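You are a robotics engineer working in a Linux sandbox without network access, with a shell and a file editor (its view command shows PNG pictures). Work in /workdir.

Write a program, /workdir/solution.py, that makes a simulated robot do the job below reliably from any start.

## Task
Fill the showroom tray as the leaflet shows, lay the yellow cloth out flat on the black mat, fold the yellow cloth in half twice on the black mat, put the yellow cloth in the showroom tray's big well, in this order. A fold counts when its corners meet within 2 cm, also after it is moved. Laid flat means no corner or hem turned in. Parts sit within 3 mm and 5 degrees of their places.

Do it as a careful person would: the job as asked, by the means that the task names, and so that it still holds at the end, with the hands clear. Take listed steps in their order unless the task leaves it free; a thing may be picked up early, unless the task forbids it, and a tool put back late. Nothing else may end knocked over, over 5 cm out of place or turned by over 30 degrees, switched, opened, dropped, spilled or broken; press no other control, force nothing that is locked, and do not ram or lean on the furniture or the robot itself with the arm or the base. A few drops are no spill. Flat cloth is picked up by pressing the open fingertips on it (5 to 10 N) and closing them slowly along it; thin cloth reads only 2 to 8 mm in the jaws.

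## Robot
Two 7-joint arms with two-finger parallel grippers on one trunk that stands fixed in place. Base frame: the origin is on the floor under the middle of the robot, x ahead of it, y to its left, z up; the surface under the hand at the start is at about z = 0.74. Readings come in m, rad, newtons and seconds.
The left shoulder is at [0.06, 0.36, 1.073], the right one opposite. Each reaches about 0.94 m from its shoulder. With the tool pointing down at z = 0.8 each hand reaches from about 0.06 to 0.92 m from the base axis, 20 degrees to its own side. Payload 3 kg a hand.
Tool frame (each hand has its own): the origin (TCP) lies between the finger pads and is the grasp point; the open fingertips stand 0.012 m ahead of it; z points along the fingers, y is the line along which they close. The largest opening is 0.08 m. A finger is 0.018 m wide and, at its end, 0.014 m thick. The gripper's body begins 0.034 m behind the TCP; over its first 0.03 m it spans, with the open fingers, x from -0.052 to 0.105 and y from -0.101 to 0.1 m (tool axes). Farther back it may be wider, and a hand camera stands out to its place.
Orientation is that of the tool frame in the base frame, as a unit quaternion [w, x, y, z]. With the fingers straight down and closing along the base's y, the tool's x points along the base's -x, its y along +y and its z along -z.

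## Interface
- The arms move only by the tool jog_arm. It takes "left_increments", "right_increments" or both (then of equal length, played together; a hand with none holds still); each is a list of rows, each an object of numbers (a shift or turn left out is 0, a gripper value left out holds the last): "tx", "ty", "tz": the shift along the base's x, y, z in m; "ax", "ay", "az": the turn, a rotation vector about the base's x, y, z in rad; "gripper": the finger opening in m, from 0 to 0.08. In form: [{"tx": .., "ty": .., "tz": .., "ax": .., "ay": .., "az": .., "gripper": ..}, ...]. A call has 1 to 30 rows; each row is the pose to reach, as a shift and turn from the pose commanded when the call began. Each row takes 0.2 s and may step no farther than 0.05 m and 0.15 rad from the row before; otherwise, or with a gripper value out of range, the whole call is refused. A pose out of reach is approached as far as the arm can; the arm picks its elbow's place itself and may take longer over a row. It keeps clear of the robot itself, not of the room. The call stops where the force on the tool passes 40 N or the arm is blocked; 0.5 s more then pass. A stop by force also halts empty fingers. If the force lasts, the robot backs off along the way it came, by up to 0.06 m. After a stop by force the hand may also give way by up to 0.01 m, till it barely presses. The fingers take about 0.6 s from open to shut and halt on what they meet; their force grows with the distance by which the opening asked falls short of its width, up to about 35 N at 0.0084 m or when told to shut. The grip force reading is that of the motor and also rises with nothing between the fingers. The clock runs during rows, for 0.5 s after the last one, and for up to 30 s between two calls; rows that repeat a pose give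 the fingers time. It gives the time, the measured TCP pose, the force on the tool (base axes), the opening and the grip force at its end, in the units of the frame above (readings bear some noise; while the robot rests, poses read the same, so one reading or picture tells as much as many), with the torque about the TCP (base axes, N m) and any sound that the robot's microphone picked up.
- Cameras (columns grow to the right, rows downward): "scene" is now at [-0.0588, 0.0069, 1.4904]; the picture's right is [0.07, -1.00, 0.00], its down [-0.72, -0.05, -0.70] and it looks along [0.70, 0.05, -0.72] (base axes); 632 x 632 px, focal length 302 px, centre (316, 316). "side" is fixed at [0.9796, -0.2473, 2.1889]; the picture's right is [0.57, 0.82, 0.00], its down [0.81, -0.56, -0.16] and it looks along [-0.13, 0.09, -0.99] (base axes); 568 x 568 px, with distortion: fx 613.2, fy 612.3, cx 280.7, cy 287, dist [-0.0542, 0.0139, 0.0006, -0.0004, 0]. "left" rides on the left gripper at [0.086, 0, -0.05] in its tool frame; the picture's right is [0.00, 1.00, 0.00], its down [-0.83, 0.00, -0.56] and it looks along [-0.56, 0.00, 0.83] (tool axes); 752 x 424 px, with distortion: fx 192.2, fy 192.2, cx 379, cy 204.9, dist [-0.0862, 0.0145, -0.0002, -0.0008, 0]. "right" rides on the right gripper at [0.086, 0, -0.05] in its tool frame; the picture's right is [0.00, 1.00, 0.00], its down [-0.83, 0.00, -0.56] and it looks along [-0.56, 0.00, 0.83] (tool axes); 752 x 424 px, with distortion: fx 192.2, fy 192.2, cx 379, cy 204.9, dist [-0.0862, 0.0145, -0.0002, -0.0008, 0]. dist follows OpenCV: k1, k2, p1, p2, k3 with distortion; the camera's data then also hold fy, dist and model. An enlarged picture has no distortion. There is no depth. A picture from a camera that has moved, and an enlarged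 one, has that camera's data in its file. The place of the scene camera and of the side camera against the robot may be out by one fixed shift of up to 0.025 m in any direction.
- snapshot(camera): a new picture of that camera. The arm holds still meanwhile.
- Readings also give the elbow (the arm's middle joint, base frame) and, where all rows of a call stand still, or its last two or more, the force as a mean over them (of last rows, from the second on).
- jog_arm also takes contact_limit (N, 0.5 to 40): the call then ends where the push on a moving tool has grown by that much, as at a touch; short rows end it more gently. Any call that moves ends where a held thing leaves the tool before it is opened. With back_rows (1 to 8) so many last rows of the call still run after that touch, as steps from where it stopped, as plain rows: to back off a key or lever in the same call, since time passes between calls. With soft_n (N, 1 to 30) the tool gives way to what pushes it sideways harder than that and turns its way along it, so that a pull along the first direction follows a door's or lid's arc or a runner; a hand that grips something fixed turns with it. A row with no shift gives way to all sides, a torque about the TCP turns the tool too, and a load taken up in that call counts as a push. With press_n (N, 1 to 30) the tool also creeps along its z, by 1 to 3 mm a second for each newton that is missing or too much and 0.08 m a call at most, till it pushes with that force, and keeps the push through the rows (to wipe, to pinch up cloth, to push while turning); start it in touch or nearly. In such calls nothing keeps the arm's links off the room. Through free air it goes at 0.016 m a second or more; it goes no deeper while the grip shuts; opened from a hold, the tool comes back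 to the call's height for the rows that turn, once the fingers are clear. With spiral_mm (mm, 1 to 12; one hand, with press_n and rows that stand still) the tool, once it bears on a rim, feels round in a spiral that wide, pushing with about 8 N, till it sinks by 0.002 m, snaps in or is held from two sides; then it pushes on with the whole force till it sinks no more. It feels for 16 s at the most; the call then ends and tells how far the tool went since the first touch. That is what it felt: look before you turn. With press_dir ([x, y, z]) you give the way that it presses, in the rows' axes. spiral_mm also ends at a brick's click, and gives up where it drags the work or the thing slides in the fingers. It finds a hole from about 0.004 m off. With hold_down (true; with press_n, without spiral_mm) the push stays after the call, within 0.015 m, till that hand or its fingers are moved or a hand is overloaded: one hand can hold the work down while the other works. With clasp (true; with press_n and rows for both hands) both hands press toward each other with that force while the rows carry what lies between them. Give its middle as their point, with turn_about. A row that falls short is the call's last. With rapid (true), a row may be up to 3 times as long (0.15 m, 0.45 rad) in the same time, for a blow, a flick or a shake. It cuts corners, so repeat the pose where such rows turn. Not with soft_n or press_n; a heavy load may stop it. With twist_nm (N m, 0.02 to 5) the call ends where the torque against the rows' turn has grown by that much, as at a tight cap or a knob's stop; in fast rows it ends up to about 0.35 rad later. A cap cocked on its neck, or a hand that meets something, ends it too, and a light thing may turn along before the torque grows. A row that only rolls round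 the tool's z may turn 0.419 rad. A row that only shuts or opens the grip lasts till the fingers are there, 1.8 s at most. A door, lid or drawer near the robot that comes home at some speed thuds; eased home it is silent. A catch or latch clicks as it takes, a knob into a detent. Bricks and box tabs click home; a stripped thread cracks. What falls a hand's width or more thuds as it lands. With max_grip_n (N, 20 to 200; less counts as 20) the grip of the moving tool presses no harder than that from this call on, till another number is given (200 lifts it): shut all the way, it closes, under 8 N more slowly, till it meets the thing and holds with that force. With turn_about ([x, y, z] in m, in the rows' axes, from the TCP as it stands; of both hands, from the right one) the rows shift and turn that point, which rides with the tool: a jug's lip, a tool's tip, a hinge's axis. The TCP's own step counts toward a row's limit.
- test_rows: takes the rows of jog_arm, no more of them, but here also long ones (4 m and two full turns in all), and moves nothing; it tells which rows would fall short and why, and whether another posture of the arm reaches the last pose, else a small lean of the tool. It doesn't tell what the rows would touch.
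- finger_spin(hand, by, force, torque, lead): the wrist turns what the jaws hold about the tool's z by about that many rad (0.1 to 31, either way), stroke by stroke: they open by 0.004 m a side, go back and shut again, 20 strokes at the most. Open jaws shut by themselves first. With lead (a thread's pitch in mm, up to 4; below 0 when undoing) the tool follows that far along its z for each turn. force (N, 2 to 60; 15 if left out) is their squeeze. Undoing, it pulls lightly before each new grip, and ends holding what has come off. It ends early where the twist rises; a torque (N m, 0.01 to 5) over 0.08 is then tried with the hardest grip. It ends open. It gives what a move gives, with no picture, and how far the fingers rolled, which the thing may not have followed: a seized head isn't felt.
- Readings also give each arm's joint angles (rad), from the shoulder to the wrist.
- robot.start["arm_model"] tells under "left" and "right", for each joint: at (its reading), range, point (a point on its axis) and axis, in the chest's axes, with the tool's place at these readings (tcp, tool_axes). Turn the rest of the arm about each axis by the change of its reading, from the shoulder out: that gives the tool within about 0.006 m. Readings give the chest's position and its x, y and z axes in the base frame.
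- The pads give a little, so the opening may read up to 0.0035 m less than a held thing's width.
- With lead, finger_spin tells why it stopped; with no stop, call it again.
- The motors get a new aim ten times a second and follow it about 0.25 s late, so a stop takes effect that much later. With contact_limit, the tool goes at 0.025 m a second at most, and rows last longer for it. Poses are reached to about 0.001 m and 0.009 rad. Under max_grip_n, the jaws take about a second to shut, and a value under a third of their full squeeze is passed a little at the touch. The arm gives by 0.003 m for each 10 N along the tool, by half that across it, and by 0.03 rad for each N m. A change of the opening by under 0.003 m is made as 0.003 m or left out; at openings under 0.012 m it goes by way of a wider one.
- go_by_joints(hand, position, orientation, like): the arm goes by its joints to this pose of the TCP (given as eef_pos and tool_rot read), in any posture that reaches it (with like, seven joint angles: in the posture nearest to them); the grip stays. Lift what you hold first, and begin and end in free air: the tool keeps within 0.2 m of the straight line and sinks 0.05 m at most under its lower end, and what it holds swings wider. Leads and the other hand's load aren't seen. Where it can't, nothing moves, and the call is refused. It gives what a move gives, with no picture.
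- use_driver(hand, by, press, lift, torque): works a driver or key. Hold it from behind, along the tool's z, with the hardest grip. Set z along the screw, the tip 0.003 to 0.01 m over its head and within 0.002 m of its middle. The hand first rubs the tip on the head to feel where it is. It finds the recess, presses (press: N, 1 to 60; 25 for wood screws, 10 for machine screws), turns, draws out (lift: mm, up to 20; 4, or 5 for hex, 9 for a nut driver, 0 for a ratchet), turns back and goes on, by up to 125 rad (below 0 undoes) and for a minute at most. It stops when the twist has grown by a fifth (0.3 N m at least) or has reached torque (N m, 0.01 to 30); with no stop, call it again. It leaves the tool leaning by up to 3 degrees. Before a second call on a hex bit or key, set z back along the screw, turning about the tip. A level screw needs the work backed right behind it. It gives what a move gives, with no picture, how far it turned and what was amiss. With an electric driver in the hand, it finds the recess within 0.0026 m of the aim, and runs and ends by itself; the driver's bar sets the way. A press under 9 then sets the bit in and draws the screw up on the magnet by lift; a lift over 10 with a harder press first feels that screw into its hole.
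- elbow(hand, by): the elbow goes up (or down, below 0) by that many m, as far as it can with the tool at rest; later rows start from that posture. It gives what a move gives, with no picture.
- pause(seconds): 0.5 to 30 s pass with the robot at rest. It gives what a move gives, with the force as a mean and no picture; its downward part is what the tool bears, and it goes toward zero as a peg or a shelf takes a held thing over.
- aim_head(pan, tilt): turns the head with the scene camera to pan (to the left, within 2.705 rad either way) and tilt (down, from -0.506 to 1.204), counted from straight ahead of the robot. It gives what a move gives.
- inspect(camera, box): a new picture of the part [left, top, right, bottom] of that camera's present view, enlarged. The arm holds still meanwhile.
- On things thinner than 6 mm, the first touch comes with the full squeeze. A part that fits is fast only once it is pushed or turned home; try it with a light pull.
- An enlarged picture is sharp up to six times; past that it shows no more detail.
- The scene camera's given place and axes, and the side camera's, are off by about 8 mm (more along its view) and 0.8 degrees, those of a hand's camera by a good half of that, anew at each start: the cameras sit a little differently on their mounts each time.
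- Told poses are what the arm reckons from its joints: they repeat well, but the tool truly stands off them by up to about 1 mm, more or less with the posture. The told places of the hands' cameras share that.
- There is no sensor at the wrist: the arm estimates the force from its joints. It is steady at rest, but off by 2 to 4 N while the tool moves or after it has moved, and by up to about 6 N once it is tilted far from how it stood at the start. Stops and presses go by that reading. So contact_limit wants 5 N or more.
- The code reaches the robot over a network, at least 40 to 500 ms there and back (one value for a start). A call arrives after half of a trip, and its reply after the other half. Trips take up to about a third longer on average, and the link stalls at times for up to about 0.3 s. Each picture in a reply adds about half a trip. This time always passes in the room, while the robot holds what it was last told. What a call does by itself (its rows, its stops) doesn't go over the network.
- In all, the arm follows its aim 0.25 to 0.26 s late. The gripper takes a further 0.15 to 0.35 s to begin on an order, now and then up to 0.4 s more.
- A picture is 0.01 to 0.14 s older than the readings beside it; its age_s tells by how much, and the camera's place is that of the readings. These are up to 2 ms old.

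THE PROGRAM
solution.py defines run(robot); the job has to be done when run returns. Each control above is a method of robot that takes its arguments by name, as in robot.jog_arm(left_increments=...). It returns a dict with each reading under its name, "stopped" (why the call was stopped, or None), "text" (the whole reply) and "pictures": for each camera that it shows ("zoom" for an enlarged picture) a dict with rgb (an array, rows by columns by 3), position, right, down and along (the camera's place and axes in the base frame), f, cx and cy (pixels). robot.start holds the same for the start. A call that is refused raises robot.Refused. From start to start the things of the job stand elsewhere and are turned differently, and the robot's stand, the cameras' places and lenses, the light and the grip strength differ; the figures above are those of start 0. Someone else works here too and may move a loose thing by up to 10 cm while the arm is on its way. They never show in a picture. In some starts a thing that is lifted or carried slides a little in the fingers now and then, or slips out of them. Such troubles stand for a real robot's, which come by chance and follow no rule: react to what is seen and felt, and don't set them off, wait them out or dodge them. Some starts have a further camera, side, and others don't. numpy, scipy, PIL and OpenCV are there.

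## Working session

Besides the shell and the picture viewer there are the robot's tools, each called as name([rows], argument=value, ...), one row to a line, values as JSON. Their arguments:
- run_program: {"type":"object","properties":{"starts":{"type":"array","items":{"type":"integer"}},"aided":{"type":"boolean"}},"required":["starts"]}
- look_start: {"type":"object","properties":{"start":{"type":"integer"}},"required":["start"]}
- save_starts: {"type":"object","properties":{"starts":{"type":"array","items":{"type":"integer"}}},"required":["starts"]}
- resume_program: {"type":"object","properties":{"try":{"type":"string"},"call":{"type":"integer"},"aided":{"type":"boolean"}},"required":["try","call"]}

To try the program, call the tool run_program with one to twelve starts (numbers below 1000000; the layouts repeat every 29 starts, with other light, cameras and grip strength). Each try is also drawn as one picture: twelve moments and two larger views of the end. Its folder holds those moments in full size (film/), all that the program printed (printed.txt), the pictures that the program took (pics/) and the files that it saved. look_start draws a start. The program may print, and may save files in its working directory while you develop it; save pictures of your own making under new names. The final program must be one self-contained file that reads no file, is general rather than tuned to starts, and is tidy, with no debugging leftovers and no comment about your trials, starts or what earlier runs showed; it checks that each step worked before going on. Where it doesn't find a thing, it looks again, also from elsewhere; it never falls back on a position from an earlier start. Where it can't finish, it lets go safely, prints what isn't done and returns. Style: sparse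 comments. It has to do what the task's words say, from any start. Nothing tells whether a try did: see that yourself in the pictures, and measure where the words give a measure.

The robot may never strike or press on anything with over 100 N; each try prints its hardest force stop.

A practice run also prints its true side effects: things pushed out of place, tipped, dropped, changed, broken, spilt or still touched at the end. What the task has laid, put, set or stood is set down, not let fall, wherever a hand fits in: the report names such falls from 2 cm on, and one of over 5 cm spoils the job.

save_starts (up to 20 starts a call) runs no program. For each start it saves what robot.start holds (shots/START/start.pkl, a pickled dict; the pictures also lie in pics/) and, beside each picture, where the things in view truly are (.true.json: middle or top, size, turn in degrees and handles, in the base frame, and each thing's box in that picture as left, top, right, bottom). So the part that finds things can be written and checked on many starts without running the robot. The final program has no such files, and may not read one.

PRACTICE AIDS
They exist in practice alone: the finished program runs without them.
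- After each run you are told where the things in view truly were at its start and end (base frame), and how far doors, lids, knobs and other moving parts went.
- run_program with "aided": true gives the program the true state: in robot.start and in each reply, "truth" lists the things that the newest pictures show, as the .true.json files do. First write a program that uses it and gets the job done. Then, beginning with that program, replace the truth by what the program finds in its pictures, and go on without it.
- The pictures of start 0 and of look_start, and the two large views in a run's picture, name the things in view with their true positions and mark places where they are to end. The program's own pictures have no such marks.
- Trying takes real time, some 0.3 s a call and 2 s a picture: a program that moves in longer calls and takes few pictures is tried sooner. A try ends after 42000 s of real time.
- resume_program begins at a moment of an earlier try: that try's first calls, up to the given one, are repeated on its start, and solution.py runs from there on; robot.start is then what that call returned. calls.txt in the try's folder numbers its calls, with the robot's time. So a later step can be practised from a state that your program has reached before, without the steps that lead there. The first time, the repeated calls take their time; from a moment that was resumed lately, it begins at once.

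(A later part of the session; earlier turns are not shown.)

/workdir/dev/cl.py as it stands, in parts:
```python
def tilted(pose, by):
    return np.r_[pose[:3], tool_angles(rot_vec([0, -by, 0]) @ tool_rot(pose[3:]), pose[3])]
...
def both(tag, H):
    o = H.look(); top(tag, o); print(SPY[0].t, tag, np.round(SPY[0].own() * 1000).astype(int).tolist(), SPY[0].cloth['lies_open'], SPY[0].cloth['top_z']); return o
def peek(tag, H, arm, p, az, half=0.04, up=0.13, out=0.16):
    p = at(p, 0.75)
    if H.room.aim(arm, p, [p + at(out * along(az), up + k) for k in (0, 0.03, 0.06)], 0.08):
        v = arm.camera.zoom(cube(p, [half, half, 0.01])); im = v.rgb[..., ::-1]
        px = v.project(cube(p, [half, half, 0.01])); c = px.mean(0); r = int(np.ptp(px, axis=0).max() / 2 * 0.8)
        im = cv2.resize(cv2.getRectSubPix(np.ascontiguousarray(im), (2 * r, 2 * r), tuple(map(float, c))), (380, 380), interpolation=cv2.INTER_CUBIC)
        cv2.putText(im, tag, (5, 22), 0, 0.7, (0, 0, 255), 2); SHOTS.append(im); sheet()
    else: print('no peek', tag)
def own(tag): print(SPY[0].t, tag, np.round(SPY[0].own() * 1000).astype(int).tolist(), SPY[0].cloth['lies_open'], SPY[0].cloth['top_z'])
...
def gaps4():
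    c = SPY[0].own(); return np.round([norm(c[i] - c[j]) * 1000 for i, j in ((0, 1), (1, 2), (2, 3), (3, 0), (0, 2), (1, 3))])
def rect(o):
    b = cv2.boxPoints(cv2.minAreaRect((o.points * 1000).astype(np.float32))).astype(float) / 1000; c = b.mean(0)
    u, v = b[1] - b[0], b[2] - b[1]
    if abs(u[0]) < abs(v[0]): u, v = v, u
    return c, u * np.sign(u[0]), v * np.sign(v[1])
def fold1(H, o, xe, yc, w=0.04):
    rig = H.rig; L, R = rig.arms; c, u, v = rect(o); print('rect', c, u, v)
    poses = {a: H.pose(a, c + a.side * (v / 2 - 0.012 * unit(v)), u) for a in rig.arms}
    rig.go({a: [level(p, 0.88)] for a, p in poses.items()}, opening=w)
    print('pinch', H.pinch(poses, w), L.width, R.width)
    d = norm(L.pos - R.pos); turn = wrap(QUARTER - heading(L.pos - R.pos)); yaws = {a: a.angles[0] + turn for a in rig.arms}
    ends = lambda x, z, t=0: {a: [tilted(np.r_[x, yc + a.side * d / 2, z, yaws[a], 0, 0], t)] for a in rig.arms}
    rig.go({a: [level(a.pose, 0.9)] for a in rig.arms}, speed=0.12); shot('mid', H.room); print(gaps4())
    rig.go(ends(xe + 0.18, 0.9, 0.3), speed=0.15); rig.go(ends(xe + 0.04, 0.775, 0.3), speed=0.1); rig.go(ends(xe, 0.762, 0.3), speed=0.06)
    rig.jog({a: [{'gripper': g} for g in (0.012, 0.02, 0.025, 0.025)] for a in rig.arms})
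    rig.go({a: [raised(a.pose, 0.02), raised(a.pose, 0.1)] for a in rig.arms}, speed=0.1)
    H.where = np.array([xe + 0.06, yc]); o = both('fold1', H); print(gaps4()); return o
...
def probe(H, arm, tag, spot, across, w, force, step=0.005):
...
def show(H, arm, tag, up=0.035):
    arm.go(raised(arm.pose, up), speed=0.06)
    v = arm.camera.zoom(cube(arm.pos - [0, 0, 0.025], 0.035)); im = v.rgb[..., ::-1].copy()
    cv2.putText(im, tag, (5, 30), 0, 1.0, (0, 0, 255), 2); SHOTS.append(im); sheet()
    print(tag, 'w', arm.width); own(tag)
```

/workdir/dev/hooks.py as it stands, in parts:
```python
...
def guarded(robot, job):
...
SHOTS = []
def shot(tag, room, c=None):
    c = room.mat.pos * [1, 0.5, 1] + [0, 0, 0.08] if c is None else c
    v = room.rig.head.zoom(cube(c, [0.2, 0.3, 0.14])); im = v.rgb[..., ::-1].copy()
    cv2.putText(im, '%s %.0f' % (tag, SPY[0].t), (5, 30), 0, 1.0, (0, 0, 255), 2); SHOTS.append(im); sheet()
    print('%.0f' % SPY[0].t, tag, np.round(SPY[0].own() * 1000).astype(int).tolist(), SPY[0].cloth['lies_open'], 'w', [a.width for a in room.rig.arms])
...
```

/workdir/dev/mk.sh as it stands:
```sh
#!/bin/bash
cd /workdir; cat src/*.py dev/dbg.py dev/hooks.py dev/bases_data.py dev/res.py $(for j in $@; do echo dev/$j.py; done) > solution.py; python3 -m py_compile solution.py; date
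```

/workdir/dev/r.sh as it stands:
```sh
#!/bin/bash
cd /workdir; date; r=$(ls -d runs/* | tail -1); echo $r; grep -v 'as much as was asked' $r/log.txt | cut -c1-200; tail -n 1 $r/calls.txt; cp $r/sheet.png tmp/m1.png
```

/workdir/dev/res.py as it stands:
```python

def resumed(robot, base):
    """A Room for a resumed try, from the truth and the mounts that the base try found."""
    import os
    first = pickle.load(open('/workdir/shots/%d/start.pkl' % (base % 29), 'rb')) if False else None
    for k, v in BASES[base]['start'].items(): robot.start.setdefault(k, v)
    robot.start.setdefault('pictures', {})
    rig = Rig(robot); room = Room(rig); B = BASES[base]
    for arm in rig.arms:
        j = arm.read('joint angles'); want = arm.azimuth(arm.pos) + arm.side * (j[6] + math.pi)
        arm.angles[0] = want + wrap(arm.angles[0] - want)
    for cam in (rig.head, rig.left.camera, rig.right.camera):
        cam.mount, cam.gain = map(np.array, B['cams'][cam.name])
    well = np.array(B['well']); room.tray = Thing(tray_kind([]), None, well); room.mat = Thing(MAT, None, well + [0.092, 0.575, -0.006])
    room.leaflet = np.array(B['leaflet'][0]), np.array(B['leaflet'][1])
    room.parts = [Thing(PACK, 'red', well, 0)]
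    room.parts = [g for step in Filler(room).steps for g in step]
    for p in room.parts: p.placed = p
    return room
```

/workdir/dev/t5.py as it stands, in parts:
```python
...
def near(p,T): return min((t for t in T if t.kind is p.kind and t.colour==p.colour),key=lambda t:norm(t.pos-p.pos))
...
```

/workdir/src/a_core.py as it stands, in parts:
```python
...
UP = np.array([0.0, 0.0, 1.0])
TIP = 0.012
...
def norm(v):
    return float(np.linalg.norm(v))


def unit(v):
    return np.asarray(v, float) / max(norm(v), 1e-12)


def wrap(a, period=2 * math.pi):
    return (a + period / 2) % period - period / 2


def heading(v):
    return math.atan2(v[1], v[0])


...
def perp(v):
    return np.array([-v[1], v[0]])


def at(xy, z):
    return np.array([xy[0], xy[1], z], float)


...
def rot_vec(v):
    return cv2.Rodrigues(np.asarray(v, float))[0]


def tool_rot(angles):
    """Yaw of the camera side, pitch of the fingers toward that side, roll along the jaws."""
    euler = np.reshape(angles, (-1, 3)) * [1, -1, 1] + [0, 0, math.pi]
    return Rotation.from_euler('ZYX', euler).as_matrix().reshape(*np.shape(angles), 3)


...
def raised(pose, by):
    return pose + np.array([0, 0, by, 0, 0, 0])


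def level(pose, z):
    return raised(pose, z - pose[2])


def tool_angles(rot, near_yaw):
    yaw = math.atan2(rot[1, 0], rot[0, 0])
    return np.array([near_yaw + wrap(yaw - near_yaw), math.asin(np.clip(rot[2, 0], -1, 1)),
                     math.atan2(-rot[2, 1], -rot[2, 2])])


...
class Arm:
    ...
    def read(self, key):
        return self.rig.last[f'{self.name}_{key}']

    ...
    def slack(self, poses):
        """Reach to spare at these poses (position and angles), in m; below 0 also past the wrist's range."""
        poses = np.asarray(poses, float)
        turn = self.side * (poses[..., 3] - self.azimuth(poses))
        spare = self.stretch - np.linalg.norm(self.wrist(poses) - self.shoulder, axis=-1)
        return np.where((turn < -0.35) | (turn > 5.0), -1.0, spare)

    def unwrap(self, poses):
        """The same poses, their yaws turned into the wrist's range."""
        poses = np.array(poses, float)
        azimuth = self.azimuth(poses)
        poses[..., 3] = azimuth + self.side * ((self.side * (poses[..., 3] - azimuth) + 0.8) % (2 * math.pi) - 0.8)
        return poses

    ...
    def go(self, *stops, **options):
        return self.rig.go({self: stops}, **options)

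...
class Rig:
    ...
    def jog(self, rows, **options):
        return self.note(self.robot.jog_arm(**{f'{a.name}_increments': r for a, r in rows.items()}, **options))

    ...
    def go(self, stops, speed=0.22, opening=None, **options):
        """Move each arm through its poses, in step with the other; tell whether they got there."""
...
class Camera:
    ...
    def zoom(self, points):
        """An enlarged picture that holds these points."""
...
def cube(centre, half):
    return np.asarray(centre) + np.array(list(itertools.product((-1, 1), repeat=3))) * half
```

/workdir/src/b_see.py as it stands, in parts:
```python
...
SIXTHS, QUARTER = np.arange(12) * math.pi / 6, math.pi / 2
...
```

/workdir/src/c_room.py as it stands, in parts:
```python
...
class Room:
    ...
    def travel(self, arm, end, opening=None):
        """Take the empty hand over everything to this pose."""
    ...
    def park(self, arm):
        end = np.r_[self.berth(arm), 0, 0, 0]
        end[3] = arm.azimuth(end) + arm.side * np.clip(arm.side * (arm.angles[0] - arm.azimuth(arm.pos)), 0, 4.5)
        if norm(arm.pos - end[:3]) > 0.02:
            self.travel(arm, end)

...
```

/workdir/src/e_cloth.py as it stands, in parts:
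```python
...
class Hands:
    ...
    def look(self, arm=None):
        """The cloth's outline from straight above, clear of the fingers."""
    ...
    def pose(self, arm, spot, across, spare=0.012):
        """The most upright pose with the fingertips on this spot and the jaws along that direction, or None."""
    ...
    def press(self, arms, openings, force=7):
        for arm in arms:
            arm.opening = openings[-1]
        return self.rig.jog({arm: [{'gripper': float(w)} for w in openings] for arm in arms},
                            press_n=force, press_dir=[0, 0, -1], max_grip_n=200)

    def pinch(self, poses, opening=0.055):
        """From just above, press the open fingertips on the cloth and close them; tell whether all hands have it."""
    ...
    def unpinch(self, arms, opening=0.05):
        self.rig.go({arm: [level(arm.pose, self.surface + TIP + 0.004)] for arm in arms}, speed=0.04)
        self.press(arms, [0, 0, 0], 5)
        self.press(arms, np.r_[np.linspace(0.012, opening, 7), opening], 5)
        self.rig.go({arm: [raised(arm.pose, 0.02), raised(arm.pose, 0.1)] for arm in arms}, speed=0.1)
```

resume_program(try="035_start75", call=382, aided=true)

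```text
start 75: the program ran to its end; ended at 947 s after 39 calls; force stops 0; side effects: sh cloth is still touched; picture: runs/037_start75/film.png
truly, at the start (base frame, m): small cleaner bottle middle [0.906, -0.16, 0.78], turned 15.0 degrees; round watch charger middle [0.638, -0.015, 0.746], turned 114.0 degrees; green watch head middle [0.669, -0.243, 0.745], turned -82.0 degrees; green strap pack middle [0.615, -0.084, 0.772], turned -110.0 degrees; round watch charger middle [0.79, -0.057, 0.746], turned -72.0 degrees; purple watch head middle [0.83, -0.139, 0.745], turned -172.0 degrees; purple strap pack middle [0.732, -0.094, 0.772], turned -59.0 degrees; round watch charger middle [0.678, -0.112, 0.746], turned 176.0 degrees; orange watch head middle [0.752, -0.18, 0.745], turned 63.0 degrees; orange strap pack middle [0.901, -0.097, 0.772], turned 146.0 degrees; round watch charger middle [0.559, -0.076, 0.746], turned 95.0 degrees; red watch head middle [0.679, -0.18, 0.745], turned -171.0 degrees; red strap pack middle [0.826, -0.207, 0.772], turned -38.0 degrees; yellow cloth middle [0.728, 0.203, 0.759], its own corners [[0.746, 0.3, 0.743], [0.713, 0.228, 0.743], [0.667, 0.086, 0.743], [0.656, 0.227, 0.747]], 27% lying open; black mat top [0.73, 0.19, 0.742], turned -90.0 degrees; showroom tray's big well top [0.638, -0.385, 0.748], turned -90.0 degrees
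truly, at the end (base frame, m): small cleaner bottle middle [0.848, -0.526, 0.788], turned 0.0 degrees; round watch charger middle [0.848, -0.324, 0.754], turned 158.0 degrees; green watch head middle [0.77, -0.332, 0.753], turned -90.0 degrees; green strap pack middle [0.574, -0.52, 0.78], turned -91.0 degrees; round watch charger middle [0.848, -0.425, 0.754], turned -101.0 degrees; purple watch head middle [0.769, -0.395, 0.753], turned -90.0 degrees; purple strap pack middle [0.618, -0.521, 0.78], turned -90.0 degrees; round watch charger middle [0.848, -0.474, 0.754], turned -48.0 degrees; orange watch head middle [0.77, -0.457, 0.753], turned -90.0 degrees; orange strap pack middle [0.662, -0.521, 0.78], turned 90.0 degrees; round watch charger middle [0.848, -0.375, 0.754], turned 94.0 degrees; red watch head middle [0.77, -0.518, 0.753], turned -90.0 degrees; red strap pack middle [0.706, -0.521, 0.78], turned -90.0 degrees; yellow cloth middle [0.654, 0.18, 0.745], its own corners [[0.727, 0.286, 0.748], [0.718, 0.058, 0.744], [0.721, 0.049, 0.743], [0.72, 0.314, 0.743]], 51% lying open; black mat top [0.73, 0.19, 0.742], turned -90.0 degrees; showroom tray's big well top [0.638, -0.385, 0.748], turned -90.0 degrees
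None
```

```bash
cd /workdir && dev/r.sh
```

```text
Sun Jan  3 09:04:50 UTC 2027
runs/037_start75
doze z 0.7558 0.7557 w 0.0022 [0.09, 0.0, 0.28]
left .05 w 0.0022
873.7 left .05 [[729, 277, 764], [726, 42, 744], [726, 33, 743], [727, 296, 743]] 0.49 0.778
doze z 0.7595 0.757 w 0.0038 [-0.61, -0.2, -0.08]
right .2 w 0.0014
901.2 right .2 [[743, 276, 747], [728, 63, 764], [731, 48, 743], [729, 318, 743]] 0.5 0.767
doze z 0.7563 0.7554 w 0.0 [0.13, 0.06, 0.13]
fold .06 w 0.0
924.1 fold .06 [[742, 286, 748], [729, 53, 744], [731, 46, 743], [729, 318, 743]] 0.49 0.759
doze z 0.7575 0.7584 w 0.0013 [-0.05, -0.41, 0.07]
open .1 w 0.0013
946.0 open .1 [[727, 286, 748], [718, 58, 744], [721, 49, 743], [720, 314, 743]] 0.51 0.773
421 946.6 s inspect
```

View /workdir/tmp/m1.png

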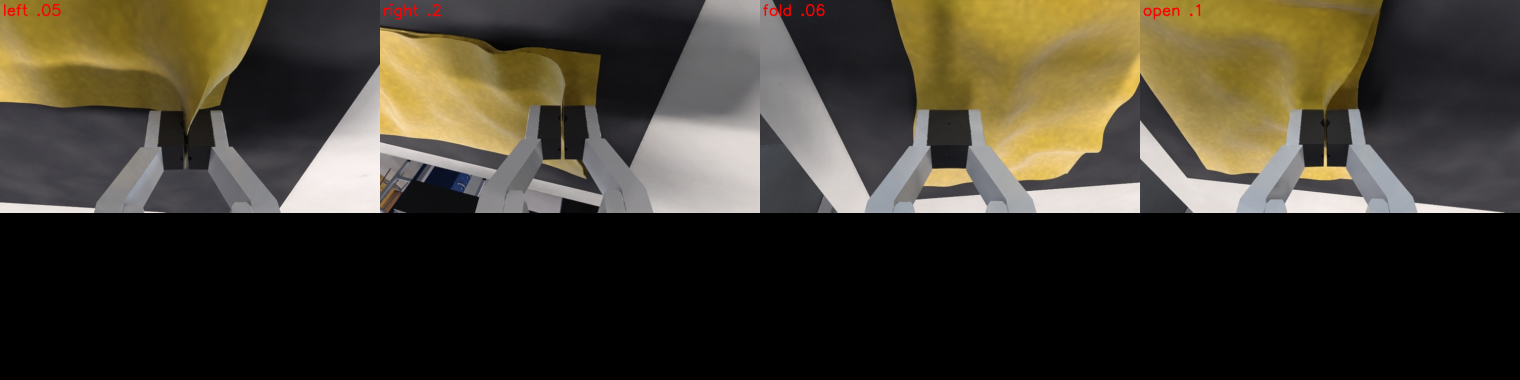

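```bash
cd /workdir && python3 - <<'EOF'
s=open('dev/cl.py').read()
s=s.replace("def fold1(H, o, xe, yc, w=0.04):","def fold1(H, o, xe, yc, w=0.04, off=0.0):").replace("poses = {a: H.pose(a, c + a.side * (v / 2 - 0.012 * unit(v)), u) for a in rig.arms}","poses = {a: H.pose(a, c + off * unit(u) + a.side * (v / 2 - 0.012 * unit(v)), u) for a in rig.arms}")
s+='''
def toe(arm, spot, yaw, pitch, H):
    """the lowest edge of the fingertips on this spot"""
    rot = tool_rot([yaw, pitch, 0]); e = rot @ [0.009, 0, TIP], rot @ [-0.009, 0, TIP]; e = min(e, key=lambda v: v[2])
    return arm.unwrap(np.r_[at(spot, H.surface + 0.001) - e, yaw, pitch, 0])
def toe_pinch(H, arm, spot, yaw, pitch, w, force=7):
    p = toe(arm, np.array(spot), yaw, pitch, H); H.room.travel(arm, level(p, 0.83), w); arm.go(raised(p, 0.005), speed=0.08)
    H.press([arm], [w] * 4, force); z0 = arm.pos
    r = H.press([arm], np.r_[np.arange(w, 0, -0.005)[1:], 0, 0, 0], force)
    if r['stopped']: H.press([arm], [0] * 4, force)
    print('toe', z0 - p[:3], arm.width)
'''
open('dev/cl.py','w').write(s)
EOF
cat > dev/c16.py <<'EOF'

def job(robot):
    room = resumed(robot, 75); rig = room.rig; L, R = rig.arms; H = Hands(room); H.where = np.array([0.71, 0.09])
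    o = H.look(); room.park(L)
    o = fold1(H, o, 0.6, 0.085, off=0.005)
    c = SPY[0].own()[:, :2]; far = c[np.argsort(-c[:, 0])[:2]].mean(0); print('far', far)
    peek('open', H, L, far, 0.7, 0.05)
    toe_pinch(H, L, far - [0.003, 0], math.pi, 0.3, 0.045); show(H, L, 'toe', 0.04); shot('toe', room); H.unpinch([L], 0.05)
    room.park(L)
    probe(H, R, 'table', (0.715, c[:, 1].min() + 0.033), [0, 1], 0.04, 7)
    both('end', H)
def run(robot): guarded(robot, job)
EOF
dev/mk.sh cl c16
```

```text
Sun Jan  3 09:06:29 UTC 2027
```

resume_program(try="034_start75", call=351, aided=true)

```text
start 75: the program ran to its end; ended at 912 s after 53 calls; force stops 0; side effects: none; picture: runs/038_start75/film.png
truly, at the start (base frame, m): small cleaner bottle middle [0.906, -0.16, 0.78], turned 15.0 degrees; round watch charger middle [0.638, -0.015, 0.746], turned 114.0 degrees; green watch head middle [0.669, -0.243, 0.745], turned -82.0 degrees; green strap pack middle [0.615, -0.084, 0.772], turned -110.0 degrees; round watch charger middle [0.79, -0.057, 0.746], turned -72.0 degrees; purple watch head middle [0.83, -0.139, 0.745], turned -172.0 degrees; purple strap pack middle [0.732, -0.094, 0.772], turned -59.0 degrees; round watch charger middle [0.678, -0.112, 0.746], turned 176.0 degrees; orange watch head middle [0.752, -0.18, 0.745], turned 63.0 degrees; orange strap pack middle [0.901, -0.097, 0.772], turned 146.0 degrees; round watch charger middle [0.559, -0.076, 0.746], turned 95.0 degrees; red watch head middle [0.679, -0.18, 0.745], turned -171.0 degrees; red strap pack middle [0.826, -0.207, 0.772], turned -38.0 degrees; yellow cloth middle [0.728, 0.203, 0.759], its own corners [[0.746, 0.3, 0.743], [0.713, 0.228, 0.743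], [0.667, 0.086, 0.743], [0.656, 0.227, 0.747]], 27% lying open; black mat top [0.73, 0.19, 0.742], turned -90.0 degrees; showroom tray's big well top [0.638, -0.385, 0.748], turned -90.0 degrees
truly, at the end (base frame, m): small cleaner bottle middle [0.848, -0.526, 0.788], turned 0.0 degrees; round watch charger middle [0.848, -0.324, 0.754], turned 158.0 degrees; green watch head middle [0.77, -0.332, 0.753], turned -90.0 degrees; green strap pack middle [0.574, -0.52, 0.78], turned -91.0 degrees; round watch charger middle [0.848, -0.425, 0.754], turned -101.0 degrees; purple watch head middle [0.769, -0.395, 0.753], turned -90.0 degrees; purple strap pack middle [0.618, -0.521, 0.78], turned -90.0 degrees; round watch charger middle [0.848, -0.474, 0.754], turned -48.0 degrees; orange watch head middle [0.77, -0.457, 0.753], turned -90.0 degrees; orange strap pack middle [0.662, -0.521, 0.78], turned 90.0 degrees; round watch charger middle [0.848, -0.375, 0.754], turned 94.0 degrees; red watch head middle [0.77, -0.518, 0.753], turned -90.0 degrees; red strap pack middle [0.706, -0.521, 0.78], turned -90.0 degrees; yellow cloth middle [0.678, 0.087, 0.745], its own corners [[0.751, 0.208, 0.747], [0.727, -0.036, 0.741], [0.755, -0.032, 0.741], [0.753, 0.204, 0.743]], 48% lying open; black mat top [0.73, 0.19, 0.742], turned -90.0 degrees; showroom tray's big well top [0.638, -0.385, 0.748], turned -90.0 degrees
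None
```

```bash
cd /workdir && dev/r.sh
```

```text
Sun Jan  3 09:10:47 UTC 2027
runs/038_start75
rect [0.7139 0.0855] [0.2873 0.0047] [-0.0046  0.2775]
pinch True 0.002 0.002
812 mid [[734, 220, 762], [723, -43, 783], [735, -42, 751], [723, 225, 766]] 0.11 w [0.002, 0.002]
[264.  34. 268.  13. 262. 269.]
832.9 fold1 [[728, 222, 752], [709, -48, 741], [740, -45, 741], [723, 229, 743]] 0.52 0.756
[271.  31. 275.  12. 267. 277.]
far [0.734  0.0885]
toe [0.0006 0.0006 0.0005] 0.002
toe w 0.002
853.9 toe [[758, 189, 751], [735, -20, 742], [758, -21, 741], [753, 201, 743]] 0.46 0.796
854 toe [[758, 189, 751], [735, -20, 742], [758, -21, 741], [753, 201, 743]] 0.46 w [0.002, 0.0248]
table z 0.7563 0.7549 w 0.0016 0.0
886.9 table [[751, 208, 747], [719, -53, 741], [752, -38, 741], [753, 204, 743]] 0.49 0.756
910.7 end [[751, 208, 747], [727, -36, 741], [755, -32, 741], [753, 204, 743]] 0.48 0.761
404 911.2 s inspect
```

View /workdir/tmp/m1.png

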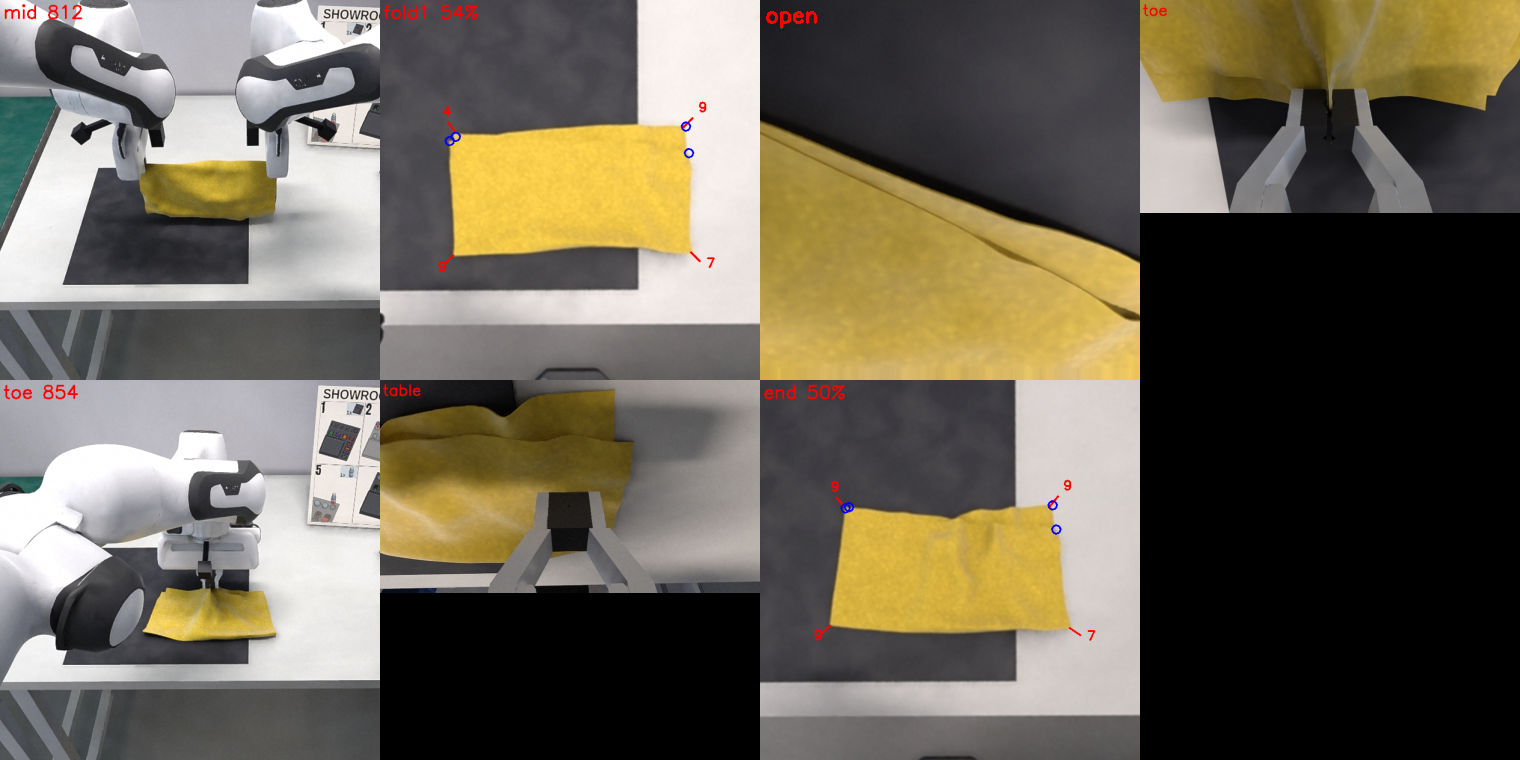

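```bash
cd /workdir && cat >> dev/cl.py <<'EOF'

def trial(rig, stops):
    rows = {}
    for a, ps in stops.items():
        path = [a.pose] + list(ps); pts = [path[0]]
        for p, q in zip(path, path[1:]): pts += list(np.linspace(p, q, 4)[1:])
        rows[a.name + '_increments'] = [dict(zip(('tx', 'ty', 'tz', 'ax', 'ay', 'az'), map(float, np.r_[p[:3] - a.pos, Rotation.from_matrix(tool_rot(p[3:]) @ a.rot.T).as_rotvec()]))) for p in pts[1:]]
    return rig.robot.test_rows(**rows)
EOF
cat > dev/c17.py <<'EOF'

def job(robot):
    room = resumed(robot, 75); rig = room.rig; L, R = rig.arms; H = Hands(room)
    print(L.pose, R.pose)
    print(rig.go({L: [np.array([0.7, 0.4, 0.95, 0, 0, 0])], R: [np.array([0.56, -0.1, 0.95, 0, 0.4, 0])]}))
    first = True
    for x, y in ((0.56, 0.3), (0.56, 0.12), (0.61, 0.2), (0.61, 0.1)):
        for pr, pl in ((0.5, -0.3), (0.8, -0.3), (1.0, -0.3), (0.8, 0.0), (0.8, 0.3)):
            a = toe(R, np.array([x, y]), 0, pr, H); b = toe(L, np.array([x + 0.13, y]), 0, pl, H)
            sh = lambda p, dy, dz: p + [0, dy, dz, 0, 0, 0]
            r = trial(rig, {R: [sh(a, -0.15, 0.05), sh(a, 0, 0.04), a, sh(a, 0, 0.16), sh(a, -0.13, 0)], L: [sh(b, 0, 0.05), sh(b, 0, 0.04), b, sh(b, 0, 0.16), sh(b, -0.13, 0)]})
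            if first: print({k: v for k, v in r.items() if k != 'text'}); first = False
            print(x, y, pr, pl, np.round([R.slack(a), L.slack(b)], 3), r['text'][:330].replace('\n', ' | '))
    shot('x', room)
def run(robot): guarded(robot, job)
EOF
dev/mk.sh cl c17
```

```text
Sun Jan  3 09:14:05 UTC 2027
```

resume_program(try="035_start75", call=382, aided=true)

```text
start 75: the program ran to its end; ended at 872 s after 23 calls; force stops 0; side effects: none; picture: runs/039_start75/film.png
truly, at the start (base frame, m): small cleaner bottle middle [0.906, -0.16, 0.78], turned 15.0 degrees; round watch charger middle [0.638, -0.015, 0.746], turned 114.0 degrees; green watch head middle [0.669, -0.243, 0.745], turned -82.0 degrees; green strap pack middle [0.615, -0.084, 0.772], turned -110.0 degrees; round watch charger middle [0.79, -0.057, 0.746], turned -72.0 degrees; purple watch head middle [0.83, -0.139, 0.745], turned -172.0 degrees; purple strap pack middle [0.732, -0.094, 0.772], turned -59.0 degrees; round watch charger middle [0.678, -0.112, 0.746], turned 176.0 degrees; orange watch head middle [0.752, -0.18, 0.745], turned 63.0 degrees; orange strap pack middle [0.901, -0.097, 0.772], turned 146.0 degrees; round watch charger middle [0.559, -0.076, 0.746], turned 95.0 degrees; red watch head middle [0.679, -0.18, 0.745], turned -171.0 degrees; red strap pack middle [0.826, -0.207, 0.772], turned -38.0 degrees; yellow cloth middle [0.728, 0.203, 0.759], its own corners [[0.746, 0.3, 0.743], [0.713, 0.228, 0.743], [0.667, 0.086, 0.743], [0.656, 0.227, 0.747]], 27% lying open; black mat top [0.73, 0.19, 0.742], turned -90.0 degrees; showroom tray's big well top [0.638, -0.385, 0.748], turned -90.0 degrees
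truly, at the end (base frame, m): small cleaner bottle middle [0.848, -0.526, 0.788], turned 0.0 degrees; round watch charger middle [0.848, -0.324, 0.754], turned 158.0 degrees; green watch head middle [0.77, -0.332, 0.753], turned -90.0 degrees; green strap pack middle [0.574, -0.52, 0.78], turned -91.0 degrees; round watch charger middle [0.848, -0.425, 0.754], turned -101.0 degrees; purple watch head middle [0.769, -0.395, 0.753], turned -90.0 degrees; purple strap pack middle [0.618, -0.521, 0.78], turned -90.0 degrees; round watch charger middle [0.848, -0.474, 0.754], turned -48.0 degrees; orange watch head middle [0.77, -0.457, 0.753], turned -90.0 degrees; orange strap pack middle [0.662, -0.521, 0.78], turned 90.0 degrees; round watch charger middle [0.848, -0.375, 0.754], turned 94.0 degrees; red watch head middle [0.77, -0.518, 0.753], turned -90.0 degrees; red strap pack middle [0.706, -0.521, 0.78], turned -90.0 degrees; yellow cloth middle [0.663, 0.173, 0.743], its own corners [[0.729, 0.312, 0.747], [0.727, 0.041, 0.743], [0.726, 0.033, 0.743], [0.727, 0.308, 0.743]], 50% lying open; black mat top [0.73, 0.19, 0.742], turned -90.0 degrees; showroom tray's big well top [0.638, -0.385, 0.748], turned -90.0 degrees
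None
```

```bash
cd /workdir && cut -c1-400 runs/039*/log.txt
```

```text
[ 0.5239  0.2132  1.0031 -0.3094  0.6083  0.0003] [ 0.6002 -0.4447  0.9802 -1.5736  0.0014  0.0042]
True
{'stopped': None, 'every row is in reach': '', 'truth': [{'name': 'small cleaner bottle', 'centre': [0.848, -0.526, 0.788], 'size': [0.028, 0.028, 0.08], 'yaw': 0.0, 'tilt': 0, 'foot_top_z': [0.748, 0.828]}, {'name': 'round watch charger', 'centre': [0.848, -0.324, 0.754], 'size': [0.034, 0.034, 0.013], 'yaw': 158.0, 'tilt': 0, 'foot_top_z': [0.748, 0.761]}, {'name': 'green watch head', 'centre': 
0.56 0.3 0.5 -0.3 [0.015 0.107] every row is in reach
0.56 0.3 0.8 -0.3 [0.029 0.107] every row is in reach
0.56 0.3 1.0 -0.3 [0.033 0.107] every row is in reach
0.56 0.3 0.8 0.0 [0.029 0.172] every row is in reach
0.56 0.3 0.8 0.3 [0.029 0.206] right hand would fall short: row 4, 6 (row 4: the arm would meet the other arm; short by 0.009 m and 0.0 rad; another posture of the arm reaches the last pose)
0.56 0.12 0.5 -0.3 [0.154 0.07 ] every row is in reach
0.56 0.12 0.8 -0.3 [0.17 0.07] every row is in reach
0.56 0.12 1.0 -0.3 [0.174 0.07 ] every row is in reach
0.56 0.12 0.8 0.0 [0.17  0.131] every row is in reach
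0.56 0.12 0.8 0.3 [0.17  0.163] every row is in reach
0.61 0.2 0.5 -0.3 [0.064 0.044] every row is in reach
0.61 0.2 0.8 -0.3 [0.081 0.044] every row is in reach
0.61 0.2 1.0 -0.3 [0.086 0.044] every row is in reach
0.61 0.2 0.8 0.0 [0.081 0.107] every row is in reach
0.61 0.2 0.8 0.3 [0.081 0.141] right hand would fall short: row 4, 5, 13 (row 4: the arm would meet the other arm; short by 0.04 m and 0.0 rad; another posture of the arm reaches the last pose)
0.61 0.1 0.5 -0.3 [0.134 0.017] left hand would fall short: row 14, 15 (row 14: the arm is stretched; short by 0.033 m and 0.0 rad; no clear posture reaches the last pose from here)
0.61 0.1 0.8 -0.3 [0.152 0.017] left hand would fall short: row 14, 15 (row 14: the arm is stretched; short by 0.034 m and 0.0 rad; no clear posture reaches the last pose from here)
0.61 0.1 1.0 -0.3 [0.156 0.017] left hand would fall short: row 14, 15 (row 14: the arm is stretched; short by 0.034 m and 0.0 rad; no clear posture reaches the last pose from here)
0.61 0.1 0.8 0.0 [0.152 0.078] every row is in reach
0.61 0.1 0.8 0.3 [0.152 0.111] right hand would fall short: row 12, 13 (row 12: the arm would meet the other arm; short by 0.047 m and 0.0 rad; another posture of the arm reaches the last pose)
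859 x [[729, 312, 747], [727, 41, 743], [726, 33, 743], [727, 308, 743]] 0.5 w [0.0799, 0.0248]
```

```bash
cd /workdir && cat >> dev/cl.py <<'EOF'

def turned(pose, rv):
    return np.r_[pose[:3], tool_angles(rot_vec(rv) @ tool_rot(pose[3:]), pose[3])]
def foldA(H, ml, mr, xe, yc, w=0.04):
    rig = H.rig; L, R = rig.arms; u = -perp(unit(ml - mr))
    poses = {a: H.pose(a, m - a.side * 0.008 * perp(u), u) for a, m in ((L, ml), (R, mr))}
    rig.go({a: [level(p, 0.88)] for a, p in poses.items()}, opening=w)
    print('pinch', H.pinch(poses, w), L.width, R.width, L.pos - poses[L][:3], R.pos - poses[R][:3], L.read('ft_torque'), R.read('ft_torque'))
    d = norm(L.pos - R.pos); turn = wrap(QUARTER - heading(L.pos - R.pos)); yaws = {a: a.angles[0] + turn for a in rig.arms}
    ends = lambda x, z, t=0: {a: [tilted(np.r_[x, yc + a.side * d / 2, z, yaws[a], 0, 0], t)] for a in rig.arms}
    rig.go({a: [level(a.pose, 0.9)] for a in rig.arms}, speed=0.12)
    rig.go(ends(xe + 0.18, 0.9, 0.3), speed=0.15); rig.go(ends(xe + 0.04, 0.775, 0.3), speed=0.1); rig.go(ends(xe, 0.762, 0.3), speed=0.06)
    rig.jog({a: [{'gripper': g} for g in (0.012, 0.02, 0.025, 0.025)] for a in rig.arms})
    rig.go({a: [raised(a.pose, 0.02), raised(a.pose, 0.1)] for a in rig.arms}, speed=0.1)
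    H.where = np.array([xe + 0.06, yc]); o = both('fold1', H); print(gaps4()); return o
def foldB(H, near, far, ye, pr=0.5, pl=-0.3, w=0.04):
    rig = H.rig; L, R = rig.arms; u = unit(far - near); h = heading(u)
    poses = {R: toe(R, near, h, pr, H), L: toe(L, far, h, pl, H)}
    print(rig.go({L: [level(poses[L], 0.88) + [0, 0.1, 0, 0, 0, 0]], R: [level(poses[R], 0.86) - [0, 0.15, 0, 0, 0, 0]]}, opening=w))
    print('pinch', H.pinch(poses, w), L.width, R.width, L.pos - poses[L][:3], R.pos - poses[R][:3]); shot('pinched', H.room, at(near, 0.76))
    v = at(perp(u), 0); y0 = (near[1] + far[1]) / 2
    ends = lambda y, dz, t=0: {a: [turned(p + np.r_[v * (y - y0) + dz * UP, 0, 0, 0], t * at(u, 0))] for a, p in poses.items()}
    print(rig.go(ends(y0, 0.145), speed=0.1)); shot('up', H.room); print(gaps4())
    for a in rig.arms:
        im = a.camera.zoom(cube(a.pos - [0, 0, 0.04], 0.07)).rgb[..., ::-1].copy(); SHOTS.append(im)
    print(rig.go(ends(ye + 0.18, 0.145, 0.2), speed=0.12), rig.go(ends(ye + 0.04, 0.02, 0.2), speed=0.1), rig.go(ends(ye, 0.008, 0.2), speed=0.06))
    rig.jog({a: [{'gripper': g} for g in (0.012, 0.02, 0.025, 0.025)] for a in rig.arms})
    rig.go({a: [raised(a.pose, 0.02), raised(a.pose, 0.1)] for a in rig.arms}, speed=0.1)
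    H.where = np.array([near[0] + 0.06, ye + 0.06]); o = both('fold2', H); print(gaps4()); return o
EOF
cat > dev/c18.py <<'EOF'

def job(robot):
    room = resumed(robot, 75); rig = room.rig; L, R = rig.arms; H = Hands(room); H.where = np.array([0.71, 0.19])
    o = H.look(); room.park(L); c = SPY[0].own()[:, :2]
    o = foldA(H, np.array([0.716 + 0.004, 0.326]), np.array([0.708 + 0.004, 0.056]), 0.58, 0.19)
    c = SPY[0].own()[:, :2]; far = c[np.argsort(-c[:, 0])[:2]].mean(0); cc, u, v = rect(o); print('far', far, cc, u, v)
    far[1] = c[:, 1].mean()
    o = foldB(H, np.array([(cc - u / 2)[0] + 0.008, far[1]]), far - [0.003, 0], 0.05)
    peek('fold', H, L, H.where, 1.2, 0.08); peek('fold', H, L, H.where, 3.0, 0.08)
def run(robot): guarded(robot, job)
EOF
dev/mk.sh cl c18
```

```text
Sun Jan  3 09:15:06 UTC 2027
```

resume_program(try="034_start75", call=360, aided=true)

```text
start 75: the program ran to its end; ended at 908 s after 45 calls; force stops 0; side effects: none; picture: runs/040_start75/film.png
truly, at the start (base frame, m): small cleaner bottle middle [0.906, -0.16, 0.78], turned 15.0 degrees; round watch charger middle [0.638, -0.015, 0.746], turned 114.0 degrees; green watch head middle [0.669, -0.243, 0.745], turned -82.0 degrees; green strap pack middle [0.615, -0.084, 0.772], turned -110.0 degrees; round watch charger middle [0.79, -0.057, 0.746], turned -72.0 degrees; purple watch head middle [0.83, -0.139, 0.745], turned -172.0 degrees; purple strap pack middle [0.732, -0.094, 0.772], turned -59.0 degrees; round watch charger middle [0.678, -0.112, 0.746], turned 176.0 degrees; orange watch head middle [0.752, -0.18, 0.745], turned 63.0 degrees; orange strap pack middle [0.901, -0.097, 0.772], turned 146.0 degrees; round watch charger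 middle [0.559, -0.076, 0.746], turned 95.0 degrees; red watch head middle [0.679, -0.18, 0.745], turned -171.0 degrees; red strap pack middle [0.826, -0.207, 0.772], turned -38.0 degrees; yellow cloth middle [0.728, 0.203, 0.759], its own corners [[0.746, 0.3, 0.743], [0.713, 0.228, 0.743], [0.667, 0.086, 0.743], [0.656, 0.227, 0.747]], 27% lying open; black mat top [0.73, 0.19, 0.742], turned -90.0 degrees; showroom tray's big well top [0.638, -0.385, 0.748], turned -90.0 degrees
truly, at the end (base frame, m): small cleaner bottle middle [0.848, -0.526, 0.788], turned 0.0 degrees; round watch charger middle [0.848, -0.324, 0.754], turned 158.0 degrees; green watch head middle [0.77, -0.332, 0.753], turned -90.0 degrees; green strap pack middle [0.574, -0.52, 0.78], turned -91.0 degrees; round watch charger middle [0.848, -0.425, 0.754], turned -101.0 degrees; purple watch head middle [0.769, -0.395, 0.753], turned -90.0 degrees; purple strap pack middle [0.618, -0.521, 0.78], turned -90.0 degrees; round watch charger middle [0.848, -0.474, 0.754], turned -48.0 degrees; orange watch head middle [0.77, -0.457, 0.753], turned -90.0 degrees; orange strap pack middle [0.662, -0.521, 0.78], turned 90.0 degrees; round watch charger middle [0.848, -0.375, 0.754], turned 94.0 degrees; red watch head middle [0.77, -0.518, 0.753], turned -90.0 degrees; red strap pack middle [0.706, -0.521, 0.78], turned -90.0 degrees; yellow cloth middle [0.611, 0.128, 0.754], its own corners [[0.706, 0.177, 0.745], [0.702, 0.168, 0.745], [0.592, 0.169, 0.742], [0.547, 0.219, 0.765]], 32% lying open; black mat top [0.73, 0.19, 0.742], turned -90.0 degrees; showroom tray's big well top [0.638, -0.385, 0.748], turned -90.0 degrees
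None
```

```bash
cd /workdir && dev/r.sh
```

```text
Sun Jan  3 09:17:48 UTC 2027
runs/040_start75
pinch True 0.0018 0.002 [-0.0005 -0.0003  0.0114] [-0.     -0.0003  0.0104] [-0.19, -0.05, 0.13] [0.33, -0.13, 0.12]
853.4 fold1 [[709, 330, 746], [705, 59, 744], [706, 50, 743], [707, 325, 743]] 0.52 0.749
[271.   9. 275.   6. 280. 266.]
far [0.708  0.3275] [0.6406 0.1893] [0.1442 0.0006] [-0.0012  0.2849]
True
pinch True 0.0018 0.0016 [-0.0003  0.0002  0.0128] [ 0.0001 -0.0009  0.0126]
872 pinched [[710, 311, 748], [701, 76, 743], [696, 55, 743], [699, 324, 743]] 0.48 w [0.0018, 0.0016]
True
876 up [[703, 203, 763], [693, 182, 768], [616, 138, 743], [540, 230, 741]] 0.16 w [0.0018, 0.0016]
[ 24.  92. 119. 167. 110. 163.]
True True True
897.6 fold2 [[706, 177, 745], [702, 168, 745], [592, 169, 742], [547, 219, 765]] 0.32 0.785
[ 10. 110.  71. 166. 114. 164.]
405 908.0 s inspect
```

View /workdir/tmp/m1.png

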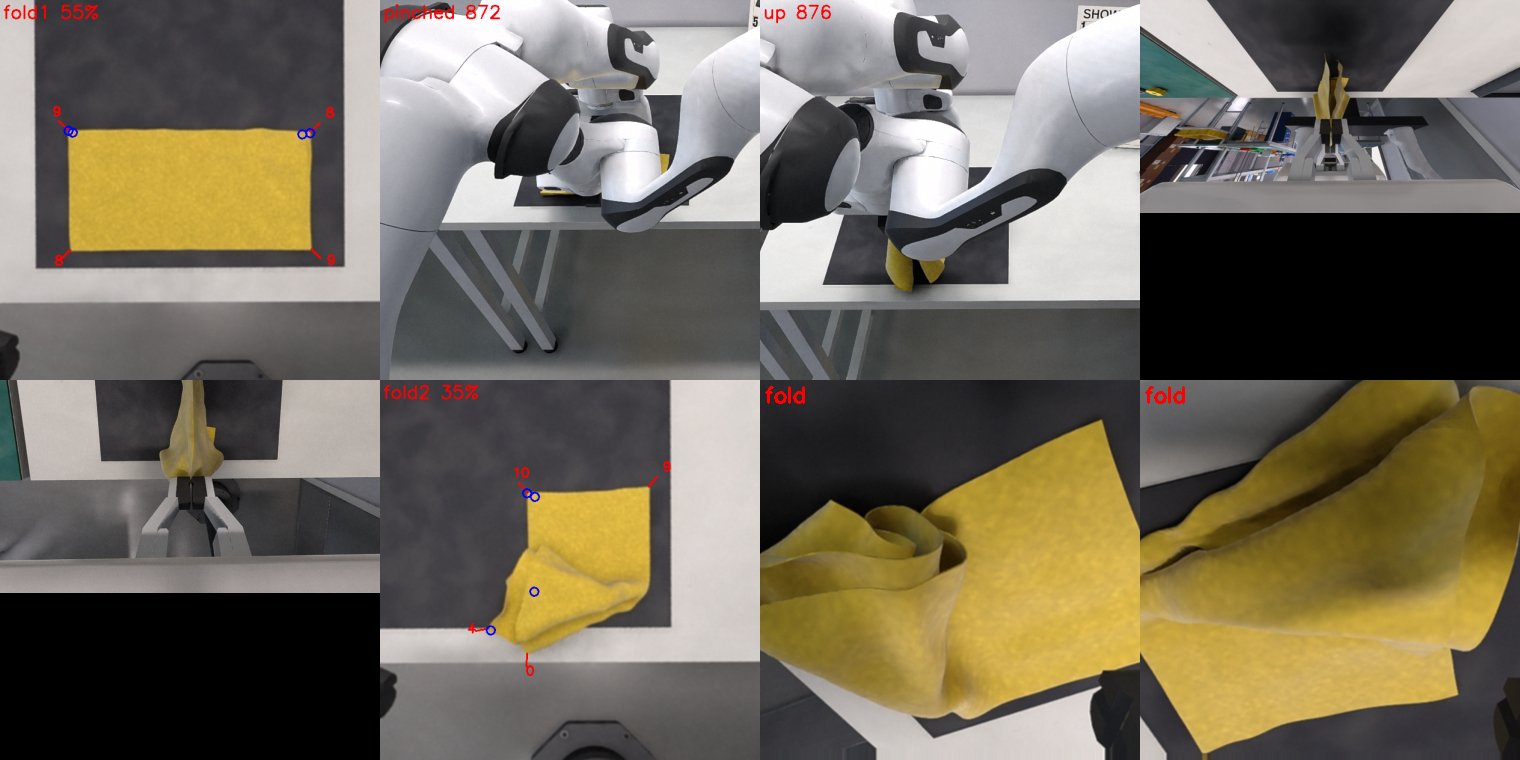

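```bash
cd /workdir && grep -n "inspect" runs/040_start75/calls.txt | tail -9 | head -3; cat >> dev/cl.py <<'EOF'

def peel(H, arm, spot, yaw, by, w=0.04, force=5):
    p = toe(arm, np.array(spot), yaw, -0.3, H); H.room.travel(arm, level(p, 0.83), w); arm.go(raised(p, 0.006), speed=0.08)
    H.press([arm], [w] * 4, force)
    arm.go(arm.pose + np.r_[by, 0, 0, 0, 0], speed=0.02, press_n=force, press_dir=[0, 0, -1]); arm.go(raised(arm.pose, 0.03), speed=0.05)
    SHOTS.append(arm.camera.zoom(cube(at(spot, 0.745), [0.03, 0.08, 0.01])).rgb[..., ::-1].copy()); own('peel')
EOF
cat > dev/c19.py <<'EOF'

def job(robot):
    room = resumed(robot, 75); rig = room.rig; L, R = rig.arms; H = Hands(room); H.where = np.array([0.64, 0.19])
    far = np.array([0.707, 0.19])
    peel(H, L, far - [0.012, 0], 0, [-0.013, 0])
    o = foldB(H, np.array([0.575, 0.19]), far - [0.003, 0], 0.05)
    peek('fold', H, L, H.where, 1.2, 0.08); peek('fold', H, L, H.where, 3.0, 0.08)
def run(robot): guarded(robot, job)
EOF
dev/mk.sh cl c19
```

```text
364:364 812.2 s inspect
380:380 853.9 s inspect
388:388 873.1 s inspect
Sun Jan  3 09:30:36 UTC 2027
```

resume_program(try="040_start75", call=380, aided=true)

```text
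start 75: the program ran to its end; ended at 926 s after 32 calls; force stops 0; side effects: none; picture: runs/041_start75/film.png
truly, at the start (base frame, m): small cleaner bottle middle [0.906, -0.16, 0.78], turned 15.0 degrees; round watch charger middle [0.638, -0.015, 0.746], turned 114.0 degrees; green watch head middle [0.669, -0.243, 0.745], turned -82.0 degrees; green strap pack middle [0.615, -0.084, 0.772], turned -110.0 degrees; round watch charger middle [0.79, -0.057, 0.746], turned -72.0 degrees; purple watch head middle [0.83, -0.139, 0.745], turned -172.0 degrees; purple strap pack middle [0.732, -0.094, 0.772], turned -59.0 degrees; round watch charger middle [0.678, -0.112, 0.746], turned 176.0 degrees; orange watch head middle [0.752, -0.18, 0.745], turned 63.0 degrees; orange strap pack middle [0.901, -0.097, 0.772], turned 146.0 degrees; round watch charger middle [0.559, -0.076, 0.746], turned 95.0 degrees; red watch head middle [0.679, -0.18, 0.745], turned -171.0 degrees; red strap pack middle [0.826, -0.207, 0.772], turned -38.0 degrees; yellow cloth middle [0.728, 0.203, 0.759], its own corners [[0.746, 0.3, 0.743], [0.713, 0.228, 0.743], [0.667, 0.086, 0.743], [0.656, 0.227, 0.747]], 27% lying open; black mat top [0.73, 0.19, 0.742], turned -90.0 degrees; showroom tray's big well top [0.638, -0.385, 0.748], turned -90.0 degrees
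truly, at the end (base frame, m): small cleaner bottle middle [0.848, -0.526, 0.788], turned 0.0 degrees; round watch charger middle [0.848, -0.324, 0.754], turned 158.0 degrees; green watch head middle [0.77, -0.332, 0.753], turned -90.0 degrees; green strap pack middle [0.574, -0.52, 0.78], turned -91.0 degrees; round watch charger middle [0.848, -0.425, 0.754], turned -101.0 degrees; purple watch head middle [0.769, -0.395, 0.753], turned -90.0 degrees; purple strap pack middle [0.618, -0.521, 0.78], turned -90.0 degrees; round watch charger middle [0.848, -0.474, 0.754], turned -48.0 degrees; orange watch head middle [0.77, -0.457, 0.753], turned -90.0 degrees; orange strap pack middle [0.662, -0.521, 0.78], turned 90.0 degrees; round watch charger middle [0.848, -0.375, 0.754], turned 94.0 degrees; red watch head middle [0.77, -0.518, 0.753], turned -90.0 degrees; red strap pack middle [0.706, -0.521, 0.78], turned -90.0 degrees; yellow cloth middle [0.637, 0.109, 0.746], its own corners [[0.707, 0.174, 0.749], [0.694, 0.162, 0.743], [0.699, 0.177, 0.743], [0.705, 0.177, 0.743]], 26% lying open; black mat top [0.73, 0.19, 0.742], turned -90.0 degrees; showroom tray's big well top [0.638, -0.385, 0.748], turned -90.0 degrees
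None
```

```bash
cd /workdir && dev/r.sh
```

```text
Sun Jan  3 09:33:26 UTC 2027
runs/041_start75
864.7 peel [[707, 327, 747], [703, 63, 744], [707, 50, 743], [707, 325, 743]] 0.51 0.754
True
pinch True 0.0022 0.0016 [-0.0001  0.0002  0.013 ] [0.0002 0.001  0.0122]
889 pinched [[707, 311, 747], [699, 76, 744], [705, 67, 743], [709, 310, 743]] 0.44 w [0.0022, 0.0016]
True
893 up [[698, 210, 767], [690, 179, 772], [695, 177, 760], [699, 202, 762]] 0.09 w [0.0022, 0.0016]
[32. 13. 25.  9. 34. 27.]
True True True
915.4 fold2 [[707, 174, 749], [694, 162, 743], [699, 177, 743], [705, 177, 743]] 0.26 0.768
[19. 16.  6.  7. 10. 19.]
412 925.8 s inspect
```

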